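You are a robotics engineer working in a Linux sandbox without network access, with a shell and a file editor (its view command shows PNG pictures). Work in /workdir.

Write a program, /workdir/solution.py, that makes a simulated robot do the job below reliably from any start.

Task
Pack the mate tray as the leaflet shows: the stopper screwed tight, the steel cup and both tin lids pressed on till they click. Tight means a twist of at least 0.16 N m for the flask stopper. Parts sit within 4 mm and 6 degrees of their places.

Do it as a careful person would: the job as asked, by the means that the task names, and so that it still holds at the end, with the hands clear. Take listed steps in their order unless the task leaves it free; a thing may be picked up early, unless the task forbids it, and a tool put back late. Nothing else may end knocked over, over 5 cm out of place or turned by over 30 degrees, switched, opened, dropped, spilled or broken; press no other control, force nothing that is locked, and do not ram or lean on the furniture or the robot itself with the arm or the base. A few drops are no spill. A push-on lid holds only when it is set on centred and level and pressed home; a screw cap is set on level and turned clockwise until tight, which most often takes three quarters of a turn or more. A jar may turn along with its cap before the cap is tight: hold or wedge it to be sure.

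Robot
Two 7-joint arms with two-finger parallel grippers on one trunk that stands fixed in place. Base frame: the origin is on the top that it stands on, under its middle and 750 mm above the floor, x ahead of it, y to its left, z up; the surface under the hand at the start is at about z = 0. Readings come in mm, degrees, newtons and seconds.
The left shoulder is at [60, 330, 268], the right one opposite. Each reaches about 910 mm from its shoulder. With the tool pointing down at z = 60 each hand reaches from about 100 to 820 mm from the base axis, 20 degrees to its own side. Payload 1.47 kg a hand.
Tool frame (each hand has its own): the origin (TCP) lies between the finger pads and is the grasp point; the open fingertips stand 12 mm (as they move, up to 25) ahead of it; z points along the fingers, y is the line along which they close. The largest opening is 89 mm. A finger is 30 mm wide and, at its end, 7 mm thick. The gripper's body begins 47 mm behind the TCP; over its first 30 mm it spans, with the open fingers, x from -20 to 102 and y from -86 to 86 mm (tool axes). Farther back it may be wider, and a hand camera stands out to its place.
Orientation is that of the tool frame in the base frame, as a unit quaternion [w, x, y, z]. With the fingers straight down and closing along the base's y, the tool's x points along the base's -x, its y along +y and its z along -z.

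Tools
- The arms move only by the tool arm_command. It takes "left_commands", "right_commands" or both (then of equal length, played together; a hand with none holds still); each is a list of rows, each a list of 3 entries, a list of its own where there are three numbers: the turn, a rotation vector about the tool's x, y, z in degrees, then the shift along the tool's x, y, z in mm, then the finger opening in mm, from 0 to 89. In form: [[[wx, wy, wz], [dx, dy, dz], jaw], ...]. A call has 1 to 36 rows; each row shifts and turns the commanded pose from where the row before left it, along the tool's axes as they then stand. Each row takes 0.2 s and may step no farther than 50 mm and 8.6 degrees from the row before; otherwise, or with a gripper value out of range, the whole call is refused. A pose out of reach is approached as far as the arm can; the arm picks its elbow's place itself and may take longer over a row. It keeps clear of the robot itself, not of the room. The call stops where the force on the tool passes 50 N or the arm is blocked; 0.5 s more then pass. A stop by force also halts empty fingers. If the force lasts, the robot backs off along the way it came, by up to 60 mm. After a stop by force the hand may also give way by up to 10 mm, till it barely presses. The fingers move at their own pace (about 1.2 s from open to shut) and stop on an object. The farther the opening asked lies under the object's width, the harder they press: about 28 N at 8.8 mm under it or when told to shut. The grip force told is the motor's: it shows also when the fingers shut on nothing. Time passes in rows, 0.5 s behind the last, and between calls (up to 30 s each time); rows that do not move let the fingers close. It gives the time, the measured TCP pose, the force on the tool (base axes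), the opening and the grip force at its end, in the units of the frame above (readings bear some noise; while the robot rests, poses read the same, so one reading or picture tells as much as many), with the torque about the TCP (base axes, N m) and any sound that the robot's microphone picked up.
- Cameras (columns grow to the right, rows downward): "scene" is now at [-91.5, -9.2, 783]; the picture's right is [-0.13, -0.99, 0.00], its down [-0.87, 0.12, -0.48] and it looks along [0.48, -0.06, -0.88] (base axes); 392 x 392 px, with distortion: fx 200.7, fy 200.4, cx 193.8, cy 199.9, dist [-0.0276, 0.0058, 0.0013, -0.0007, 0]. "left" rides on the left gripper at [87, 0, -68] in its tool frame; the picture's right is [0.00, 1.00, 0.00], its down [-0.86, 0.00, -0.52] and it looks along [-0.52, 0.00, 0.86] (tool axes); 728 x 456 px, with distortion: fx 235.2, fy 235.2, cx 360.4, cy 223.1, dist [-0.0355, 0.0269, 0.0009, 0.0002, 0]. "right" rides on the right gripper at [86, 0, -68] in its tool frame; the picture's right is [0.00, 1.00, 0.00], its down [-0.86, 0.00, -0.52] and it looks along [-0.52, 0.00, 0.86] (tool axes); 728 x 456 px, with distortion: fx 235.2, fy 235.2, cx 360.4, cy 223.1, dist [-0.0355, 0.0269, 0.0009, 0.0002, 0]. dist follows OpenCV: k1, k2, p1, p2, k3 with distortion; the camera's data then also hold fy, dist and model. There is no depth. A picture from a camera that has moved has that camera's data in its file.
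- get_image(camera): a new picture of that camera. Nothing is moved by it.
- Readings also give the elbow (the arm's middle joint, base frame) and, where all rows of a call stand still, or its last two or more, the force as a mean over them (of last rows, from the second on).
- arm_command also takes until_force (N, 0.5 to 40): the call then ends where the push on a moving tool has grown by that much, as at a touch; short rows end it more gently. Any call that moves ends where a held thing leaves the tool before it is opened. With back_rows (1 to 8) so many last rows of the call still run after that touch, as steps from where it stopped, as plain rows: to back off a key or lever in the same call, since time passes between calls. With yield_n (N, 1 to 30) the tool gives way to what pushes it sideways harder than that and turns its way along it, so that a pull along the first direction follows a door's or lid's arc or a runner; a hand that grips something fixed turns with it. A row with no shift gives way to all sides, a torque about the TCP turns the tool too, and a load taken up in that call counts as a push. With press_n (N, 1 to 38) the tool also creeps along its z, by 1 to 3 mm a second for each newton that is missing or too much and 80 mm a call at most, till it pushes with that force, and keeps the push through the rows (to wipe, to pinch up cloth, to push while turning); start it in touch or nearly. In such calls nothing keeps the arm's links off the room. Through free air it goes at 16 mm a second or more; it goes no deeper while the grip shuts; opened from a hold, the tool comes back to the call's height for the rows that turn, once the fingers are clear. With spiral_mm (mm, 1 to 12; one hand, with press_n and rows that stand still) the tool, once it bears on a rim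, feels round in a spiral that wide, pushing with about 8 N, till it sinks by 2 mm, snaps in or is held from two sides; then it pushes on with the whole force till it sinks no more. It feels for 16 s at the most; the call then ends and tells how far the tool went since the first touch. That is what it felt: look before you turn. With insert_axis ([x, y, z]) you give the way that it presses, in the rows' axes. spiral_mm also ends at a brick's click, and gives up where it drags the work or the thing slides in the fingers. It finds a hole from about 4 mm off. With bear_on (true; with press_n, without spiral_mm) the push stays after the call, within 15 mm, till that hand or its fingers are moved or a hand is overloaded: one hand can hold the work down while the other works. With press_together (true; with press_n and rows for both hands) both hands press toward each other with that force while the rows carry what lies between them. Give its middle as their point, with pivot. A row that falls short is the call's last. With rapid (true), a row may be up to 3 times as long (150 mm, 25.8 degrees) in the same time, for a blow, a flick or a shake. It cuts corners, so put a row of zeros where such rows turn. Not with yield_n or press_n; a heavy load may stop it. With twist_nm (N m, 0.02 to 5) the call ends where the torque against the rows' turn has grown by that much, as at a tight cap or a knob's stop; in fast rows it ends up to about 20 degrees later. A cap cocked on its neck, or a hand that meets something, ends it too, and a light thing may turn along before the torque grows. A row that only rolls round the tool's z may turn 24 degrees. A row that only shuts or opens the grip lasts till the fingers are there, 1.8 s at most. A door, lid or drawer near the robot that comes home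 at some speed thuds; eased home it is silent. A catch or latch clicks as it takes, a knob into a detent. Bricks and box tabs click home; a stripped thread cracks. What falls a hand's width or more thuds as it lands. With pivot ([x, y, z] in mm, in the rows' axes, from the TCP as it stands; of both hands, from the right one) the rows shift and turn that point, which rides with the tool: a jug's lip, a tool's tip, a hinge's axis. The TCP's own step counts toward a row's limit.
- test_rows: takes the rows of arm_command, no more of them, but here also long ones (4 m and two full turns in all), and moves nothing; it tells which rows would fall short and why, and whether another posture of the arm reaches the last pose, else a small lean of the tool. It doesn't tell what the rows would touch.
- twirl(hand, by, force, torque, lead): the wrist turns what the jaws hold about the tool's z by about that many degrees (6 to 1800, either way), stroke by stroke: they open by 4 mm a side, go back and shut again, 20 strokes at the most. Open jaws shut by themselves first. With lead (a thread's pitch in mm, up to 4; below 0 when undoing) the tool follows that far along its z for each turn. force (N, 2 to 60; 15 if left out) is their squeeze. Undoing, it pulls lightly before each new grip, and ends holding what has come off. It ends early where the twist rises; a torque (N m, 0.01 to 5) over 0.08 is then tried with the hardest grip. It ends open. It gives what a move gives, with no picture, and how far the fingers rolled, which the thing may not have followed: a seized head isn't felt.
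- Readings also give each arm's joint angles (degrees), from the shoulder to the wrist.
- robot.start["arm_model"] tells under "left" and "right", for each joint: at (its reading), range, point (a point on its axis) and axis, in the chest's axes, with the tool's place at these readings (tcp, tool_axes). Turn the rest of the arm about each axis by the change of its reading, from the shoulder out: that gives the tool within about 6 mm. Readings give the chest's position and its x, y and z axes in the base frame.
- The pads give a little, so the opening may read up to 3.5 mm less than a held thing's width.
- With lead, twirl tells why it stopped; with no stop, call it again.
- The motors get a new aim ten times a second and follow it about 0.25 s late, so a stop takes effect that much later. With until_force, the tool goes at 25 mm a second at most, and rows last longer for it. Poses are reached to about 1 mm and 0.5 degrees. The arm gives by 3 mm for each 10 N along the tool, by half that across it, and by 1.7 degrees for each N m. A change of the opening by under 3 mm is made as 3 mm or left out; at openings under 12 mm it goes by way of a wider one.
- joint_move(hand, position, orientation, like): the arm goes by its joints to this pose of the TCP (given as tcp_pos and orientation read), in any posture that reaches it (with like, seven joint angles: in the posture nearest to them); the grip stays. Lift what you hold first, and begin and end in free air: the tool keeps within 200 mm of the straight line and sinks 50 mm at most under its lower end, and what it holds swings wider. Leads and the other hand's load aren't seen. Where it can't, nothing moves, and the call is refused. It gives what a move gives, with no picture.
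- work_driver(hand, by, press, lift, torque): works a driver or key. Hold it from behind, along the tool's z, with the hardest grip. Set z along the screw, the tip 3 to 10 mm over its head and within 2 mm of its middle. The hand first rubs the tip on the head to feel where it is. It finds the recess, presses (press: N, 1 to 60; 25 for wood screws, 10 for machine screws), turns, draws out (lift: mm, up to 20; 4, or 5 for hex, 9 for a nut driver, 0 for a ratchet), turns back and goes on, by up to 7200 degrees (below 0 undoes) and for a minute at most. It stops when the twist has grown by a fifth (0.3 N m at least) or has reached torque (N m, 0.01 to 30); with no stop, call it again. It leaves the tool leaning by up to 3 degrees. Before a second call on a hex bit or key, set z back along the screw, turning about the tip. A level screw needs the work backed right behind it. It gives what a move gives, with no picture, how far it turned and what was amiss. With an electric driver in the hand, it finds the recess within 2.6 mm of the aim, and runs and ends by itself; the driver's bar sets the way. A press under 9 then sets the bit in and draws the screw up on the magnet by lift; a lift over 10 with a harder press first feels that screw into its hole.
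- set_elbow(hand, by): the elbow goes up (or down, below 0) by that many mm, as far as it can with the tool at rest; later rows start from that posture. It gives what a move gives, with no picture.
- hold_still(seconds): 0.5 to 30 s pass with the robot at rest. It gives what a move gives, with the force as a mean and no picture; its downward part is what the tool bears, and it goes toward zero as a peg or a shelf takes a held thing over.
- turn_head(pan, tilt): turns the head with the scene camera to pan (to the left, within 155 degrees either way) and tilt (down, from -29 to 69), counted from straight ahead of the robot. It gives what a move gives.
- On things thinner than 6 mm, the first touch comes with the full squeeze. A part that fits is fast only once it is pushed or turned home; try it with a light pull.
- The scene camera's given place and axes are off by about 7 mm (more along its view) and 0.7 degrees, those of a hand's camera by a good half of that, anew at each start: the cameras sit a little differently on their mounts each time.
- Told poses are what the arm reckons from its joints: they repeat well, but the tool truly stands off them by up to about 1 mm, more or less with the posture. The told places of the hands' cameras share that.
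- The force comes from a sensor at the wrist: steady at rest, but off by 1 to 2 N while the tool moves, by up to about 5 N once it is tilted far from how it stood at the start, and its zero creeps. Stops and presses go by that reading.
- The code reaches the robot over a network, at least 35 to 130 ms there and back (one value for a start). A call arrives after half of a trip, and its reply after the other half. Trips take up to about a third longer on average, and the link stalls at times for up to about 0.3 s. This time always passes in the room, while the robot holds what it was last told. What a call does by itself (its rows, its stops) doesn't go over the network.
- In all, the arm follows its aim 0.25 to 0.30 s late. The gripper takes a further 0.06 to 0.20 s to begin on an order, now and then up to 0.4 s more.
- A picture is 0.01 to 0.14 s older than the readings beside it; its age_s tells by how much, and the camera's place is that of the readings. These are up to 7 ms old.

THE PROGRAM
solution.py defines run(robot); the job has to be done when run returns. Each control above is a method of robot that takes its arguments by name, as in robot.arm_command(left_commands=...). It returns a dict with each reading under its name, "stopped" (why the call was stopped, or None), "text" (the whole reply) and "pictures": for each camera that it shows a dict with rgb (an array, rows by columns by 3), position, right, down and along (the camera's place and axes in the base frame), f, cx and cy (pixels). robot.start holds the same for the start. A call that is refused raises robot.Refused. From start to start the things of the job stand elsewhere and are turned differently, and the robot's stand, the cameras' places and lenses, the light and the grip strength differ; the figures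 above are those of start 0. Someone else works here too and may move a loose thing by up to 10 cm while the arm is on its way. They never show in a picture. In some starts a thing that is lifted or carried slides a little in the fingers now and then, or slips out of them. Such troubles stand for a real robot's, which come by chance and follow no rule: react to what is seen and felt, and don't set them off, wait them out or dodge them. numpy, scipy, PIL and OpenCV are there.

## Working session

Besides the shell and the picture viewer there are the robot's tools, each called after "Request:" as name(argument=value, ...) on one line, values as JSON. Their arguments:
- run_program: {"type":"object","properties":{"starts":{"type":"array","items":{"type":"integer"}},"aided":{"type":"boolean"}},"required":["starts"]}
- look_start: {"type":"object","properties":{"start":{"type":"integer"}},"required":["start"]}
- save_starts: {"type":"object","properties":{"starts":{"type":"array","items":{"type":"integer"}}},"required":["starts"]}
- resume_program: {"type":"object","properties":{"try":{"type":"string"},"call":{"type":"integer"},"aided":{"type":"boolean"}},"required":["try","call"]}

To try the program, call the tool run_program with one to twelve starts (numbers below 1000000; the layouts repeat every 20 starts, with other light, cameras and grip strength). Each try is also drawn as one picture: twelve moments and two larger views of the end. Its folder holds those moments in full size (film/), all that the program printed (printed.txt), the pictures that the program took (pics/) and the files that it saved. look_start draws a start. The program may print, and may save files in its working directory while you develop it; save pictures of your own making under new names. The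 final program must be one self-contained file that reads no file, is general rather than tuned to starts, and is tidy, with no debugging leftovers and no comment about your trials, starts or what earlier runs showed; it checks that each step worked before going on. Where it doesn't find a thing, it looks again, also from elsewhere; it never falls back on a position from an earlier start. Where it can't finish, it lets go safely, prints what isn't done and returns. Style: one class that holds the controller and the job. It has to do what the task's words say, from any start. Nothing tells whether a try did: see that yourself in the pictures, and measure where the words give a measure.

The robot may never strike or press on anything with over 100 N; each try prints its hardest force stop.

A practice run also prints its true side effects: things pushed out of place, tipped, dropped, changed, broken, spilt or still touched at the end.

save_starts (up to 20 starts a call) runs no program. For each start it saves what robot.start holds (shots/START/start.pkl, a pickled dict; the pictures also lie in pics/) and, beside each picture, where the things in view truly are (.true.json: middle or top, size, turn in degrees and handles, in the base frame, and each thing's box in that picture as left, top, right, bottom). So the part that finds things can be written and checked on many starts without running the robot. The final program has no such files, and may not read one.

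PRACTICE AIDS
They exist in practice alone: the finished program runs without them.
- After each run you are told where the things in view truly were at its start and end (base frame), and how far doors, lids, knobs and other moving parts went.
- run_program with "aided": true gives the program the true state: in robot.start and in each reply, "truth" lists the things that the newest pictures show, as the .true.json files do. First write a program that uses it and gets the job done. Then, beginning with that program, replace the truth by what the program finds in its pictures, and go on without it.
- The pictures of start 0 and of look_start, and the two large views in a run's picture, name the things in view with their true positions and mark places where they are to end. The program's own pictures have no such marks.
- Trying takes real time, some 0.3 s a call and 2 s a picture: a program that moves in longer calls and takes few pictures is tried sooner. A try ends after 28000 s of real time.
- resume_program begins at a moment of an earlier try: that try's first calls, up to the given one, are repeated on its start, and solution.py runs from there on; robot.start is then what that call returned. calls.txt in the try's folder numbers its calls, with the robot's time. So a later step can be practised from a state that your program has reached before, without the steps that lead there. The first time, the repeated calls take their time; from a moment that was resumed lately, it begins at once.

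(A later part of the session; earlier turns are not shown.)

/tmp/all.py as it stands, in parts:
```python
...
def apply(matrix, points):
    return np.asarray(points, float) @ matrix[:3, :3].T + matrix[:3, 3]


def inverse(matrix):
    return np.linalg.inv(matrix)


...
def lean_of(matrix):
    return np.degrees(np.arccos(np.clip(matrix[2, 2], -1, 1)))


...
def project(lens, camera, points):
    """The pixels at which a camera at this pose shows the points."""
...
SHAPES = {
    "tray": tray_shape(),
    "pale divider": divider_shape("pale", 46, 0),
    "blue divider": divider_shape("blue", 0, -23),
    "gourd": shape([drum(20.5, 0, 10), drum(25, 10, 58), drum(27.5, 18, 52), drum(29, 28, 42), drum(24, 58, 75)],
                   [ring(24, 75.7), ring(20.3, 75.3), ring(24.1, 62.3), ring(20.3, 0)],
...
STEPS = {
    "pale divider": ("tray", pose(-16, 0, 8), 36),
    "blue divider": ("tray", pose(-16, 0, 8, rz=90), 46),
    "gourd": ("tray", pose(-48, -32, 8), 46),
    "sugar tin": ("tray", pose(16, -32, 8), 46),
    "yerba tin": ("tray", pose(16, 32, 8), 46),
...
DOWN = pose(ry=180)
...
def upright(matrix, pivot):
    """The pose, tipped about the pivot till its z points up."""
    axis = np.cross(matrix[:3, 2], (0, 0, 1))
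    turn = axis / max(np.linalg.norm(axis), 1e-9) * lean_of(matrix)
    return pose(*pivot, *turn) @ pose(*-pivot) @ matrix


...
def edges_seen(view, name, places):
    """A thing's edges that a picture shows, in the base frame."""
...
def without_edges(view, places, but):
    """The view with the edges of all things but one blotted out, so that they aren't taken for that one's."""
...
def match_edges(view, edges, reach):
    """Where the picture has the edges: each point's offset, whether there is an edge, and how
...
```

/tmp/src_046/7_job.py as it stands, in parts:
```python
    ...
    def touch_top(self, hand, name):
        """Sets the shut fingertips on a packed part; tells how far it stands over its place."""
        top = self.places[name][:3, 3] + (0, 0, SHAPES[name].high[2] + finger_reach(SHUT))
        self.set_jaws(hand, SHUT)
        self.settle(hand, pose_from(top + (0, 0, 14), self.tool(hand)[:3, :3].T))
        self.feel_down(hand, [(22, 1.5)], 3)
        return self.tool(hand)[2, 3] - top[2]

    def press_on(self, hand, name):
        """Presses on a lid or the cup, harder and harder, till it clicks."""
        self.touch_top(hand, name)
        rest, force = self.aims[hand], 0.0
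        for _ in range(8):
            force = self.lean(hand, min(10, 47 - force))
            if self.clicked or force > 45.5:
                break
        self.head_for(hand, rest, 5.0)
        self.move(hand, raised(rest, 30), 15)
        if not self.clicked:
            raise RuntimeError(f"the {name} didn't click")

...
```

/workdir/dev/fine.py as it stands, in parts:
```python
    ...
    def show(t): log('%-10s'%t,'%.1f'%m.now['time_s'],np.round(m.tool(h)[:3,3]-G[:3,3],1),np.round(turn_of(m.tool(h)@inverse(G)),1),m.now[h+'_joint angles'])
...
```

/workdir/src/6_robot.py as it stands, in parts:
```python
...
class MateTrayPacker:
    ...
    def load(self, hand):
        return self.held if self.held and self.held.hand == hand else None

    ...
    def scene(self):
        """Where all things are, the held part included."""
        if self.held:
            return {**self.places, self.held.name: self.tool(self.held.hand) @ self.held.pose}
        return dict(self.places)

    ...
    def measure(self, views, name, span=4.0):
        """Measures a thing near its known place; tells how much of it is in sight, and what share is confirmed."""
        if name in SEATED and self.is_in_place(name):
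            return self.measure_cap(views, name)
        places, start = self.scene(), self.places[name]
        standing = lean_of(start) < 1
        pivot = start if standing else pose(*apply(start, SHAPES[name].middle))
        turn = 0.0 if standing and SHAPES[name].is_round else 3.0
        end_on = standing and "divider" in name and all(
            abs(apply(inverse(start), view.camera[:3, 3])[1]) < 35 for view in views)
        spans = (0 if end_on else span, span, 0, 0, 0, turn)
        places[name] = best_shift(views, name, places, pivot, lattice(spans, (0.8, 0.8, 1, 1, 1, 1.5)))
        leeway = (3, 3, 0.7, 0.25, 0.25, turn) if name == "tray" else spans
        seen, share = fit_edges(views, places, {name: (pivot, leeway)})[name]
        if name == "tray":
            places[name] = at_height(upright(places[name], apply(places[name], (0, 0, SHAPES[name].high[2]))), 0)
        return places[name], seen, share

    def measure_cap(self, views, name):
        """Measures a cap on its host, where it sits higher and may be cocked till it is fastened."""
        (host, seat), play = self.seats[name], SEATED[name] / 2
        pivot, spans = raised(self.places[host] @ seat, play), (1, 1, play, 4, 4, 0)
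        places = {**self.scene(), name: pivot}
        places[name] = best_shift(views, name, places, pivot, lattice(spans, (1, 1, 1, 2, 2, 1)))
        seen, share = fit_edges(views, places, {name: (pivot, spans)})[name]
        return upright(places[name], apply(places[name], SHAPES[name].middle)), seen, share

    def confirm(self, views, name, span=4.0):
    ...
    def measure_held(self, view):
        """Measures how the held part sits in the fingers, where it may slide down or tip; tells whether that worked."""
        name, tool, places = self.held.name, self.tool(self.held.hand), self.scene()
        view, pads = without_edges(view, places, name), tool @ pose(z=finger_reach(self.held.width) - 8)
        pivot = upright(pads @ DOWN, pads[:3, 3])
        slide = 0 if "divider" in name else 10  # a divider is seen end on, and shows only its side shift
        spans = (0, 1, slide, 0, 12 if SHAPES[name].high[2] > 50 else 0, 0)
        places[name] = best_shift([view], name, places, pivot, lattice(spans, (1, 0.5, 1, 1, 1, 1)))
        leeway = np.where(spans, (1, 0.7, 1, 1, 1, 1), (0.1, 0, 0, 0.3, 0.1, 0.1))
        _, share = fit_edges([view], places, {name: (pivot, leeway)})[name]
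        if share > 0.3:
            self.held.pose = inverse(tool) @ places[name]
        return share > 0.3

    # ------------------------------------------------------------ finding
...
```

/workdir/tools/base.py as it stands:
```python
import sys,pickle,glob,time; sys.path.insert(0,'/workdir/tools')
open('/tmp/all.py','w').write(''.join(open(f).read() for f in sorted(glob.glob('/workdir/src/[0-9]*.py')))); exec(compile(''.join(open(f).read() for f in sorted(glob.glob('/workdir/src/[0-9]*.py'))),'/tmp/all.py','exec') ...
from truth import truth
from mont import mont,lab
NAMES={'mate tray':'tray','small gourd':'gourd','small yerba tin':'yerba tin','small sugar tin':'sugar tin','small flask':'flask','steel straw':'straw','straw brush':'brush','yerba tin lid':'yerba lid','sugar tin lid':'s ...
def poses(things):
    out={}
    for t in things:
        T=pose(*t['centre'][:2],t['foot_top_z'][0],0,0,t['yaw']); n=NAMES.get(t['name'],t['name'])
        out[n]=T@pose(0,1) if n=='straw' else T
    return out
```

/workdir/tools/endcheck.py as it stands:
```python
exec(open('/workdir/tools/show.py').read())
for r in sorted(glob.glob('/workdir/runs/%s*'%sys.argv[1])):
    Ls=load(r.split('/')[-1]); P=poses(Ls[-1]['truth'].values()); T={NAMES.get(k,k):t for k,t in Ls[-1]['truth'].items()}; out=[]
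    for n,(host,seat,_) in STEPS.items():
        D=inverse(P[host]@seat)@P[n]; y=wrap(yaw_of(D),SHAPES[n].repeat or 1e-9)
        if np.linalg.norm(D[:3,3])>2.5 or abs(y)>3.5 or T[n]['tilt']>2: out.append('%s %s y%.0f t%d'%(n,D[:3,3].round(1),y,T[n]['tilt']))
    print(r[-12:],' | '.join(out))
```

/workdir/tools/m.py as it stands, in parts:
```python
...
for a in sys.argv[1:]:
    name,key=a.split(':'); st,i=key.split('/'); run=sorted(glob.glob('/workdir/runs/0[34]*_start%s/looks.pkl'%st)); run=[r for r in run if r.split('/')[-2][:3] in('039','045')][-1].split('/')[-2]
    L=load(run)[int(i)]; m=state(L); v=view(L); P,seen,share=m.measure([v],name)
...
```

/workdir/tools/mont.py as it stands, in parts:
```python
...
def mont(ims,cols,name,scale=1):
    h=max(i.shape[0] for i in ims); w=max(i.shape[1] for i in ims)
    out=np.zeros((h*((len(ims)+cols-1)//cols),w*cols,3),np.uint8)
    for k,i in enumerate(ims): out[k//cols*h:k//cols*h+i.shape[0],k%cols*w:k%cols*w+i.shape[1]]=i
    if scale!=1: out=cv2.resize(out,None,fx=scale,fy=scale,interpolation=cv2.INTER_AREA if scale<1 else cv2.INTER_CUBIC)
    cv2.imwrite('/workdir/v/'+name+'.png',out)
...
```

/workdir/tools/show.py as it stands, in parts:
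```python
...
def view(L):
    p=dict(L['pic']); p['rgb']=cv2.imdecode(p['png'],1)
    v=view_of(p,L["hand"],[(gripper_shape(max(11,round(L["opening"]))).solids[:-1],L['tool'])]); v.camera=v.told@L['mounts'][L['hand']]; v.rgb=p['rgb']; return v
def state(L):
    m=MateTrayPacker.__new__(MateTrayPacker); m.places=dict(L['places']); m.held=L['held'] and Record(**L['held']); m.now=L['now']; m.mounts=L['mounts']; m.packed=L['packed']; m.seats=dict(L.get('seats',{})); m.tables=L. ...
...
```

```bash
cd /workdir && python - <<'E'
def sub(f,a,b):
    s=open(f).read(); assert s.count(a)==1,(f,a,s.count(a)); open(f,'w').write(s.replace(a,b))
sub('src/6_robot.py','''        seen, share = fit_edges(views, places, {name: (pivot, spans)})[name]
        return upright(places[name], apply(places[name], SHAPES[name].middle)), seen, share
''','''        return pivot, *fit_edges(views, places, {name: (pivot, spans)})[name]
''')
sub('src/6_robot.py','''"""Measures a cap on its host, where it sits higher and may be cocked till it is fastened."""''','''"""Looks for a cap on its host, where it sits higher and may be cocked till it is fastened."""''')
sub('src/6_robot.py','''SHAPES[name].high[2]))), 0)
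        return places[name], seen, share
''','''SHAPES[name].high[2]))), 0)
        if name == "straw" and standing:  # it mirrors its surroundings, so fewer of its edges show
            share += 0.1
        return places[name], seen, share
''')
sub('src/7_job.py','''        self.touch_top(hand, name)
        rest, force''','''        if self.touch_top(hand, name) < -6:
            host, _ = self.seats.pop(name)
            raise RuntimeError(f"the {name} isn't on the {host}")
        rest, force''')
E
cat > tools/t_held.py <<'E'
exec(open('/workdir/tools/show.py').read())
import collections
R=collections.defaultdict(list); fe=fit_edges
def fit_edges(*a,**k):
    global last
    r=fe(*a,**k); last=list(r.values())[0]; return r
for r in sorted(glob.glob('/workdir/runs/045_*')+glob.glob('/workdir/runs/039_*'))[int(sys.argv[1])::2]:
    for i,L in enumerate(load(r.split('/')[-1])):
        if L['step'] in STEPS and L['held'] and L['held']['hand']==L['hand'] and L['held']['rest'] is None and lean_of(L['tool']@DOWN)<40:
            m=state(L); m.measure_held(view(L)); R[L['step']].append((round(float(last[1]),2),int(last[0]),r.split('start')[1]+'/%d'%i))
pickle.dump(dict(R),open('/tmp/held%s.pkl'%sys.argv[1],'wb'))
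E
(python tools/t_held.py 0 & python tools/t_held.py 1; wait); python - <<'E'
import pickle,numpy as np
A,B=[pickle.load(open('/tmp/held%d.pkl'%i,'rb')) for i in (0,1)]
for k in A: v=sorted(A[k]+B[k]); print(k,len(v),' '.join('%.2f:%d:%s'%x for x in v[:5]))
E
```

```text
pale divider 86 0.47:75:88/38 0.49:84:88/39 0.55:129:89/21 0.55:134:96/38 0.57:132:89/20
blue divider 134 0.39:135:107/44 0.42:135:107/43 0.43:135:107/42 0.44:122:99/29 0.47:135:107/41
gourd 46 0.64:143:96/78 0.65:144:106/36 0.67:138:103/36 0.67:140:90/37 0.69:130:109/34
sugar tin 50 0.46:220:103/42 0.49:216:108/42 0.49:220:103/44 0.49:221:103/43 0.51:221:103/41
yerba tin 46 0.61:225:109/46 0.62:222:89/46 0.64:223:96/96 0.65:225:91/47 0.65:227:101/56
sugar lid 56 0.49:75:93/60 0.49:76:109/56 0.51:75:95/67 0.52:75:98/74 0.52:77:101/67
yerba lid 58 0.34:74:106/69 0.36:77:104/65 0.39:74:106/70 0.40:77:104/61 0.41:74:106/71
flask 42 0.64:179:101/81 0.66:175:96/114 0.69:179:104/71 0.69:182:93/72 0.69:183:106/78
stopper 42 0.58:77:105/84 0.59:79:100/71 0.65:79:106/85 0.65:79:108/72 0.66:76:105/85
cup 48 0.46:54:101/93 0.50:52:101/94 0.56:61:97/86 0.57:56:89/79 0.61:61:103/82
brush 49 0.65:72:108/82 0.74:66:103/87 0.76:71:91/83 0.76:72:95/114 0.77:71:96/131
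straw 43 0.57:103:94/96 0.62:107:105/104 0.63:106:105/103 0.64:105:98/114 0.64:109:96/137
```

```bash
cd /workdir && cat > tools/mh.py <<'E'
exec(open('/workdir/tools/show.py').read())
ims=[]; fe=fit_edges
def fit_edges(*a,**k):
    global last
    r=fe(*a,**k); last=list(r.values())[0]; return r
for key in sys.argv[1:]:
    st,i=key.split('/'); run=[r for r in sorted(glob.glob('/workdir/runs/0[34]*_start%s/looks.pkl'%st)) if r.split('/')[-2][:3] in('039','045')][-1].split('/')[-2]
    L=load(run)[int(i)]; m=state(L); v=view(L); m.measure_held(v); name=m.held.name; pl=m.scene()
    t=[t for k,t in L['truth'].items() if NAMES.get(k,k)==name][0]
    print(key,name,np.round(last,2),'err',(apply(pl[name],SHAPES[name].middle)-t['centre']).round(1),'tilt',t['tilt'])
    E=edges_seen(v,name,pl); uv=project(v.lens,v.camera,E[:,:3]); c=(uv.min(0)+uv.max(0))/2; h=int(np.ptp(uv,axis=0).max()/2+15)
    x,y=int(np.clip(c[0],h,728-h)),int(np.clip(c[1],h,456-h)); k=4
    im=cv2.resize(v.rgb[...,::-1].copy(),None,fx=k,fy=k,interpolation=cv2.INTER_CUBIC)
    off,found,_=match_edges(without_edges(v,pl,name),E,1.5)
    for (u,w),o,f in zip(uv*k+(k-1)/2,off,found): cv2.circle(im,(int(u),int(w)),3,(0,255,255) if f and abs(o)<.8 else (255,0,255) if f else (0,0,255),-1)
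    ims.append(lab(cv2.resize(im[(y-h)*k:(y+h)*k,(x-h)*k:(x+h)*k],(450,450),interpolation=cv2.INTER_AREA),key))
mont(ims,3,'c')
E
python tools/mh.py 106/69 104/65 104/61 93/60 101/93 103/42
```

```text
106/69 yerba lid [74.    0.34] err [-1.   0.4 -1.5] tilt 0
104/65 yerba lid [77.    0.36] err [-0.9  0.2 -1. ] tilt 3
104/61 yerba lid [77.   0.4] err [-0.9  0.9 -0.4] tilt 0
93/60 sugar lid [75.    0.49] err [ 1.3 -0.8 -0.4] tilt 0
101/93 cup [54.    0.46] err [-0.1  3.4 -0.1] tilt 2
103/42 sugar tin [220.     0.46] err [ 0.7 -2.   0.8] tilt 0
```

View /workdir/v/c.png

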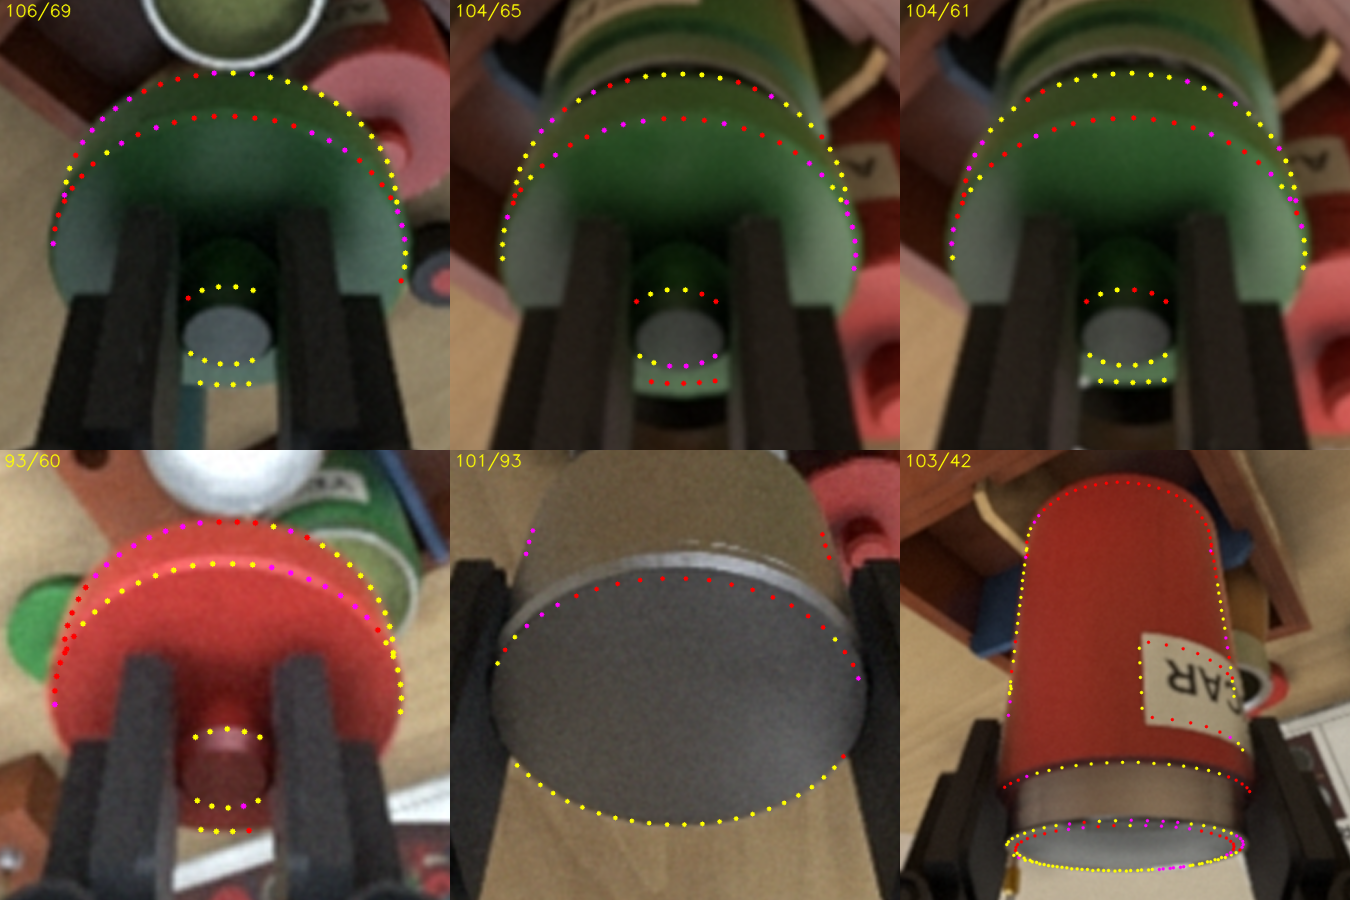

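```bash
cd /workdir && python - <<'E'
def sub(f,a,b):
    s=open(f).read(); assert s.count(a)==1,(f,a,s.count(a)); open(f,'w').write(s.replace(a,b))
sub('src/6_robot.py','''        if share > 0.3:
            self.held.pose = inverse(tool) @ places[name]
        return share > 0.3
''','''        if share < 0.25:
            return False
        self.held.pose = inverse(tool) @ places[name]
        return True
''')
E
python tools/build.py aided
```

```text
2083 lines
```

Request:
run_program(starts=[117,116,114,119], aided=true)

```text
start 117: the program ran to its end; ended at 1050 s after 563 calls; force stops 0; side effects: none; picture: runs/047_start117/film.png
truly, at the start (base frame, mm): mate tray middle [239.0, -189.0, 22.0], turned -25.0 degrees; pale divider middle [363.0, 108.0, 29.0], turned -86.0 degrees; blue divider middle [403.0, 110.0, 29.0], turned -86.0 degrees; small gourd middle [107.0, 121.0, 38.0], turned 60.0 degrees; small yerba tin middle [152.0, -430.0, 44.0], turned 120.0 degrees; small sugar tin middle [297.0, -547.0, 44.0], turned 130.0 degrees; small flask middle [112.0, -27.0, 76.0], turned 11.0 degrees; steel straw middle [391.0, -339.0, 86.0], turned -72.0 degrees; straw brush middle [409.0, -390.0, 70.0], turned -72.0 degrees; yerba tin lid middle [271.0, -384.0, 14.0], turned -51.0 degrees; sugar tin lid middle [556.0, -513.0, 14.0], turned -164.0 degrees; flask stopper middle [460.0, -111.0, 14.0], turned 104.0 degrees; steel cup middle [532.0, 189.0, 18.0], turned 77.0 degrees; divider stand middle [383.0, 109.0, 9.0], turned -86.0 degrees; drilled block middle [401.0, -364.0, 20.0], turned -72.0 degrees; leaflet middle [632.0, -157.0, 133.0], turned -87.0 degrees
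truly, at the end (base frame, mm): mate tray middle [240.0, -189.0, 22.0], turned -25.0 degrees; pale divider middle [225.0, -182.0, 31.0], turned 155.0 degrees; blue divider middle [225.0, -183.0, 31.0], turned -115.0 degrees; small gourd middle [181.0, -197.0, 46.0], turned 20.0 degrees; small yerba tin middle [268.0, -167.0, 52.0], turned 154.0 degrees; small sugar tin middle [241.0, -226.0, 52.0], turned 154.0 degrees; small flask middle [209.0, -139.0, 84.0], turned -22.0 degrees; steel straw middle [292.0, -249.0, 88.0], turned -25.0 degrees; straw brush middle [319.0, -191.0, 72.0], turned -40.0 degrees; yerba tin lid middle [268.0, -167.0, 100.0], turned 28.0 degrees; sugar tin lid middle [241.0, -226.0, 100.0], turned -54.0 degrees; steel cup middle [209.0, -139.0, 163.0], turned -26.0 degrees
cup : the cup isn't where it was expected
The tray is packed.

start 116: the program ran to its end; ended at 966 s after 550 calls; force stops 0; side effects: none; picture: runs/047_start116/film.png
truly, at the start (base frame, mm): mate tray middle [297.0, 11.0, 22.0], turned 99.0 degrees; pale divider middle [174.0, 252.0, 29.0], turned -122.0 degrees; blue divider middle [208.0, 231.0, 29.0], turned -122.0 degrees; small gourd middle [94.0, 102.0, 38.0], turned -29.0 degrees; small yerba tin middle [148.0, -103.0, 44.0], turned 4.0 degrees; small sugar tin middle [226.0, -267.0, 44.0], turned 107.0 degrees; small flask middle [395.0, 282.0, 76.0], turned -127.0 degrees; steel straw middle [374.0, -244.0, 86.0], turned -53.0 degrees; straw brush middle [408.0, -287.0, 70.0], turned -53.0 degrees; yerba tin lid middle [512.0, -351.0, 14.0], turned 148.0 degrees; sugar tin lid middle [404.0, -154.0, 14.0], turned -132.0 degrees; flask stopper middle [433.0, 134.0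, 14.0], turned -157.0 degrees; steel cup middle [282.0, 455.0, 18.0], turned 70.0 degrees; leaflet middle [592.0, -13.0, 133.0], turned -89.0 degrees; cracker box middle [605.0, 480.0, 53.0], turned -83.0 degrees; drilled block middle [391.0, -265.0, 20.0], turned -53.0 degrees
truly, at the end (base frame, mm): mate tray middle [297.0, 11.0, 22.0], turned 99.0 degrees; pale divider middle [300.0, -5.0, 31.0], turned -81.0 degrees; blue divider middle [299.0, -5.0, 31.0], turned -171.0 degrees; small gourd middle [337.0, -32.0, 46.0], turned -36.0 degrees; small yerba tin middle [263.0, 21.0, 52.0], turned -81.0 degrees; small sugar tin middle [326.0, 32.0, 52.0], turned 99.0 degrees; small flask middle [272.0, -41.0, 84.0], turned -88.0 degrees; steel straw middle [318.0, 88.0, 88.0], turned 99.0 degrees; straw brush middle [255.0, 78.0, 72.0], turned 84.0 degrees; yerba tin lid middle [263.0, 21.0, 100.0], turned -158.0 degrees; sugar tin lid middle [326.0, 32.0, 100.0], turned -153.0 degrees; steel cup middle [272.0, -41.0, 163.0], turned 19.0 degrees
pale divider : the right hand fell short: None
The tray is packed.

start 114: the program ran to its end; ended at 950 s after 514 calls; force stops 0; side effects: none; picture: runs/047_start114/film.png
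truly, at the start (base frame, mm): mate tray middle [432.0, 118.0, 22.0], turned 89.0 degrees; pale divider middle [181.0, 83.0, 29.0], turned -92.0 degrees; blue divider middle [221.0, 82.0, 29.0], turned -92.0 degrees; small gourd middle [204.0, 351.0, 38.0], turned -149.0 degrees; small yerba tin middle [323.0, -215.0, 44.0], turned 61.0 degrees; small sugar tin middle [294.0, -461.0, 44.0], turned -71.0 degrees; small flask middle [344.0, 258.0, 76.0], turned -100.0 degrees; steel straw middle [460.0, -234.0, 86.0], turned -75.0 degrees; straw brush middle [476.0, -286.0, 70.0], turned -75.0 degrees; yerba tin lid middle [271.0, -343.0, 14.0], turned -167.0 degrees; sugar tin lid middle [228.0, -119.0, 14.0], turned -44.0 degrees; flask stopper middle [249.0, 189.0, 14.0], turned 7.0 degrees; steel cup middle [339.0, -31.0, 18.0], turned 16.0 degrees; leaflet middle [633.0, -33.0, 133.0], turned -93.0 degrees; divider stand middle [201.0, 82.0, 9.0], turned -92.0 degrees; drilled block middle [468.0, -260.0, 20.0], turned -75.0 degrees
truly, at the end (base frame, mm): mate tray middle [433.0, 118.0, 22.0], turned 89.0 degrees; pale divider middle [432.0, 102.0, 31.0], turned -91.0 degrees; blue divider middle [433.0, 103.0, 31.0], turned -1.0 degrees; small gourd middle [464.0, 71.0, 46.0], turned 168.0 degrees; small yerba tin middle [400.0, 135.0, 52.0], turned 88.0 degrees; small sugar tin middle [465.0, 134.0, 52.0], turned 91.0 degrees; small flask middle [399.0, 70.0, 84.0], turned -60.0 degrees; steel straw middle [466.0, 191.0, 88.0], turned 81.0 degrees; straw brush middle [401.0, 191.0, 72.0], turned 74.0 degrees; yerba tin lid middle [400.0, 135.0, 100.0], turned 43.0 degrees; sugar tin lid middle [465.0, 134.0, 100.0], turned -49.0 degrees; steel cup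 middle [399.0, 70.0, 163.0], turned 29.0 degrees
sugar tin : the right hand fell short: stopped in row 6 (right hand): the held thing left the tool; th
The tray is packed.

start 119: the program ran to its end; ended at 1118 s after 662 calls; force stops 0; side effects: none; picture: runs/047_start119/film.png
truly, at the start (base frame, mm): mate tray middle [349.0, -53.0, 22.0], turned 78.0 degrees; pale divider middle [242.0, 297.0, 29.0], turned -89.0 degrees; blue divider middle [282.0, 298.0, 29.0], turned -89.0 degrees; small gourd middle [541.0, 441.0, 38.0], turned 123.0 degrees; small yerba tin middle [177.0, 100.0, 44.0], turned -167.0 degrees; small sugar tin middle [295.0, -214.0, 44.0], turned -19.0 degrees; small flask middle [355.0, 248.0, 76.0], turned -39.0 degrees; steel straw middle [454.0, -229.0, 86.0], turned -88.0 degrees; straw brush middle [456.0, -283.0, 70.0], turned -88.0 degrees; yerba tin lid middle [90.0, -118.0, 14.0], turned 82.0 degrees; sugar tin lid middle [278.0, 105.0, 14.0], turned 144.0 degrees; flask stopper middle [476.0, 323.0, 14.0], turned -55.0 degrees; steel cup middle [81.0, 85.0, 18.0], turned 101.0 degrees; leaflet middle [598.0, 28.0, 133.0], turned -90.0 degrees; divider stand middle [262.0, 297.0, 9.0], turned -89.0 degrees; drilled block middle [455.0, -256.0, 20.0], turned -88.0 degrees
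truly, at the end (base frame, mm): mate tray middle [347.0, -54.0, 22.0], turned 78.0 degrees; pale divider middle [343.0, -69.0, 31.0], turned 78.0 degrees; blue divider middle [343.0, -70.0, 31.0], turned 168.0 degrees; small gourd middle [368.0, -107.0, 46.0], turned 126.0 degrees; small yerba tin middle [319.0, -32.0, 52.0], turned -102.0 degrees; small sugar tin middle [381.0, -46.0, 52.0], turned -102.0 degrees; small flask middle [305.0, -94.0, 84.0], turned -17.0 degrees; steel straw middle [394.0, 10.0, 88.0], turned 77.0 degrees; straw brush middle [331.0, 24.0, 72.0], turned 63.0 degrees; yerba tin lid middle [319.0, -32.0, 100.0], turned 85.0 degrees; sugar tin lid middle [381.0, -46.0, 100.0], turned 161.0 degrees; steel cup middle [305.0, -94.0, 163.0], turned 133.0 degrees
blue divider : the blue divider doesn't go into the tray
The tray is packed.
```

```bash
cd /workdir; awk '/== cup/,/== brush/' runs/047_start117/log.txt | grep -aE "==|short by|TROUBLE|held |PLAN|measure cup|top of|SHIFT|SLIDE|heard" | cut -c1-170; echo; grep -a -B7 -A2 "TROUBLE" runs/047_start116/log.txt | cut -c1-190; python tools/endcheck.py 047; for r in runs/047_*; do grep -aE "top of" $r/log.txt | awk '{printf "%s:%s ", $3,$NF}'; echo; done
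```

```text
== cup 845.0
  PLAN cup left cost 2.5 lean 0 grip 0 [533. 189.  -0.]
  measure cup look 81 moved [-0.8, -1.9, 0.0, 0.0, -0.0, 0.0] seen 78 share 0.88 vs truth ([-0.0, -1.8, -0.0], 0)
  SHIFT cup [532.0, 189.0, 18.0] 77.0 -> [606.0, 200.0, 18.0] 75.0 tilt 0
  measure cup look 82 moved [-0.6, 2.2, 0.0, 0.0, 0.0, 0.0] seen 78 share 0.08 vs truth ([-74.7, -10.6, -0.0], 0)
TROUBLE cup the cup isn't where it was expected
  measure cup look 85 moved [-0.5, 3.1, 0.0, -0.0, 0.0, -0.0] seen 234 share 0.04 vs truth ([-74.5, -9.7, -0.0], 0)
  PLAN cup left cost 3.0 lean 0 grip 0 [607. 200.  -0.]
  measure cup look 86 moved [-0.0, -0.6, -0.0, 0.0, 0.0, 0.0] seen 78 share 0.88 vs truth ([0.8, -1.1, -0.0], 0)
  measure cup look 87 moved [-0.2, -0.6, 0.0, 0.0, 0.0, 0.0] seen 78 share 0.62 vs truth ([0.5, -1.7, -0.0], 0)
  measure cup look 88 moved [-0.7, 2.0, 0.0, 0.0, 0.0, -0.0] seen 78 share 0.63 vs truth ([-0.2, 0.3, -0.0], 0)
  held cup look 89 moved [-0.0, 1.3, -0.1, 0.2, 0.1, 0.0] True vs truth ([0.3, 0.6, 0.5], 0)
  held cup look 90 moved [0.0, -0.4, 0.2, -0.1, 0.0, 0.0] True vs truth ([1.0, 0.4, -0.5], 0)
  short by 2.6 cup True [0.15, 0.05, 0.01]
  SHIFT cup [208.0, -139.0, 166.0] -27.0 -> [210.0, -139.0, 164.0] -26.0 tilt 0
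  measure cup look 91 moved [-0.0, -0.0, 4.0, 0.0, -0.0, -0.0] seen 78 share 0.87 vs truth ([-1.9, 0.3, 2.0], 0)
  top of cup -2.1
   #500 947.7 arm_c l 3  [207.3, -138.6, 204.0] F [-0.3, 0.0, 19.3] Tz 0.0 o 0.0  {'heard': 'snap'} 
== brush 950.2

   #60 148.5 joint r   [159.7, 173.2, 225.8] F [0.0, -0.3, -0.2] Tz 0.0 o 88.8   [73, 8, 6, 107, -1, 65, 121]
   #63 156.1 joint r   [143.9, 94.2, 300.7] F [0.0, 0.1, -0.3] Tz 0.01 o 88.8   [78, -9, 0, 115, 0, 74, -120]
  measure pale divider look 16 moved [-0.6, -0.7, -0.0, -0.0, 0.0, 0.2] seen 454 share 0.72 vs truth ([-0.1, 0.4, -0.0], 1)
   #66 161.3 joint r   [128.4, 22.8, 320.4] F [-0.3, -0.3, -0.2] Tz -0.01 o 88.8   [82, -42, 2, 146, -11, 54, 30]
   #67 162.9 joint r   [160.5, 191.2, 225.2] F [-0.1, -0.1, 0.0] Tz 0.0 o 88.8   [82, -2, -1, 128, -17, 32, 35]
  measure pale divider look 17 moved [-0.0, 0.1, 0.0, -0.0, 0.0, -0.7] seen 176 share 0.52 vs truth ([-0.0, 0.3, -0.0], 0)
   #70 168.9 arm_c r 24 {'until_force': 5} [170.0, 239.7, 139.4] F [0.1, 0.0, -0.1] Tz 0.01 o 22.1  {'right hand out of reach, approached as far as the arm can': 'row 21 (row 21: the arm wou
TROUBLE pale divider the right hand fell short: None
KEEP recover70 call 70
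   #71 169.7 joint r   [169.9, 239.5, 139.5] F [0.0, 0.0, -0.1] Tz 0.0 o 22.1   [82, 15, -2, 122, -24, 21, 42]
047_start114 straw [0.7 1.3 0. ] y-8 t0
047_start116 
047_start117 
047_start119 
sugar:-1.3 yerba:-1.2 stopper:-0.4 cup:-2.1 
sugar:-1.5 yerba:-1.3 stopper:-0.7 cup:-2.4 
sugar:-1.0 yerba:-1.4 stopper:-0.3 cup:-2.1 
sugar:-1.7 yerba:-1.6 stopper:-1.1 cup:-2.5 
```

```bash
cd /workdir && awk '/== pale divider/,/== gourd/' runs/047_start119/log.txt | grep -aE "==|short by|TROUBLE|held |PLAN|SLIDE|SHIFT" | cut -c1-150
```

```text
== pale divider 100.6
  PLAN pale divider left cost 9.1 lean 25 grip 25 [243. 297.   6.]
  held pale divider look 20 moved [0.1, 0.2, 0.0, -0.0, 0.0, 0.0] True vs truth ([1.7, 1.9, 1.2], 0)
  held pale divider look 21 moved [0.1, 0.2, 0.1, 0.0, 0.0, -0.0] True vs truth ([1.8, 2.5, 1.3], 0)
  SLIDE pale divider [2.6 1.9 0.9] tilt 0 call 88
  short by 0.7 pale divider True [-0.06, 0.0, 0.02]
== blue divider 192.8
  PLAN blue divider right cost 7.0 lean 0 grip 0 [283. 298.   6.]
  SLIDE blue divider [ 0.6 -0.1  3.1] tilt 3 call 124
  held blue divider look 29 moved [0.0, 0.8, 0.0, 0.1, 0.1, 0.1] True vs truth ([0.5, 1.0, 5.8], 0)
  held blue divider look 30 moved [-0.0, -0.1, -0.0, -0.0, 0.0, 0.1] True vs truth ([0.5, 0.7, 6.0], 0)
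  short by 34.8 blue divider False [-0.07, 0.02, 0.01]
  held blue divider look 31 moved [-0.1, 0.4, 0.0, 0.1, 0.0, 0.0] True vs truth ([0.3, 0.5, 7.0], 0)
  short by 16.9 blue divider False [-0.07, -0.09, -0.03]
  held blue divider look 32 moved [-0.1, -0.4, -0.0, 0.1, 0.0, 0.1] True vs truth ([1.0, 1.1, 6.1], 0)
  short by 34.9 blue divider False [-0.07, 0.02, 0.01]
  held blue divider look 33 moved [0.1, 0.2, 0.0, 0.0, -0.0, 0.0] True vs truth ([0.5, 0.2, 7.1], 0)
  short by 34.5 blue divider False [-0.07, 0.06, -0.05]
  held blue divider look 34 moved [-0.0, -0.3, -0.0, 0.1, 0.1, -0.0] True vs truth ([1.0, 0.6, 3.0], 'tilt 0/4')
  short by 34.4 blue divider False [-0.04, 0.03, 0.01]
  held blue divider look 35 moved [-0.0, 0.3, 0.0, -0.1, 0.0, -0.0] True vs truth ([1.4, 1.1, 3.1], 'tilt 0/4')
  short by 19.0 blue divider False [-0.08, -0.15, 0.0]
  held blue divider look 36 moved [-0.0, 0.0, -0.0, 0.1, 0.0, -0.0] True vs truth ([1.1, 0.4, 3.2], 'tilt 0/4')
  short by 34.7 blue divider False [-0.04, 0.04, 0.0]
  held blue divider look 37 moved [-0.1, -0.0, -0.0, -0.0, 0.1, -0.0] True vs truth ([1.0, 0.8, 3.4], 'tilt 0/4')
  short by 39.0 blue divider False [-0.06, -0.01, -0.03]
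  held blue divider look 38 moved [0.1, -0.2, -0.0, 0.1, -0.1, -0.0] True vs truth ([0.7, 0.4, 5.6], 0)
  short by 35.0 blue divider False [-0.01, 0.09, 0.0]
TROUBLE blue divider the blue divider doesn't go into the tray
  held blue divider look 42 moved [-0.1, -0.7, -0.0, -0.2, 0.0, 0.0] True vs truth ([0.2, -0.1, 6.1], 0)
  held blue divider look 43 moved [-0.1, 0.4, -0.0, -0.0, 0.1, -0.0] True vs truth ([0.6, -1.0, 6.3], 0)
  short by 3.1 blue divider True [-0.02, -0.01, 0.0]
  PLAN blue divider right cost 7.1 lean 0 grip 0 [282. 298.   6.]
  held blue divider look 50 moved [-0.1, 1.6, 0.0, 0.1, -0.1, 0.1] True vs truth ([-0.5, -0.9, -0.4], 0)
  held blue divider look 51 moved [-0.1, -0.4, -0.0, -0.0, -0.1, 0.0] True vs truth ([0.3, -1.4, 0.2], 0)
  short by -0.0 blue divider True [-0.05, 0.0, 0.0]
== gourd 449.5
```

```bash
cd /workdir && grep -a "#70 " runs/047_start116/log.txt | cut -c100-600; grep -a "PLAN" runs/047_start116/log.txt | head -3; grep -al "out of reach" runs/04[57]_*/log.txt runs/039_*/log.txt; grep -ah "out of reach" runs/04[57]_*/log.txt runs/039_*/log.txt | sed 's/.*approached as far as the arm can//' | cut -c1-220
```

```text
 {'right hand out of reach, approached as far as the arm can': 'row 21 (row 21: the arm would meet the other arm; short by 5.0 mm and 0.0 degrees)'} 
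  PLAN pale divider right cost 11.8 lean 25 grip 25 [174. 251.   6.]
  PLAN pale divider right cost 13.6 lean 25 grip 25 [174. 252.   6.]
  PLAN blue divider right cost 5.1 lean 0 grip 0 [208. 231.   6.]
runs/047_start116/log.txt
runs/039_start96/log.txt
': 'row 21 (row 21: the arm would meet the other arm; short by 5.0 mm and 0.0 degrees)'} 
': 'row 21 (row 21: the arm would meet the other arm; short by 5.0 mm and 0.0 degrees)'} 
```

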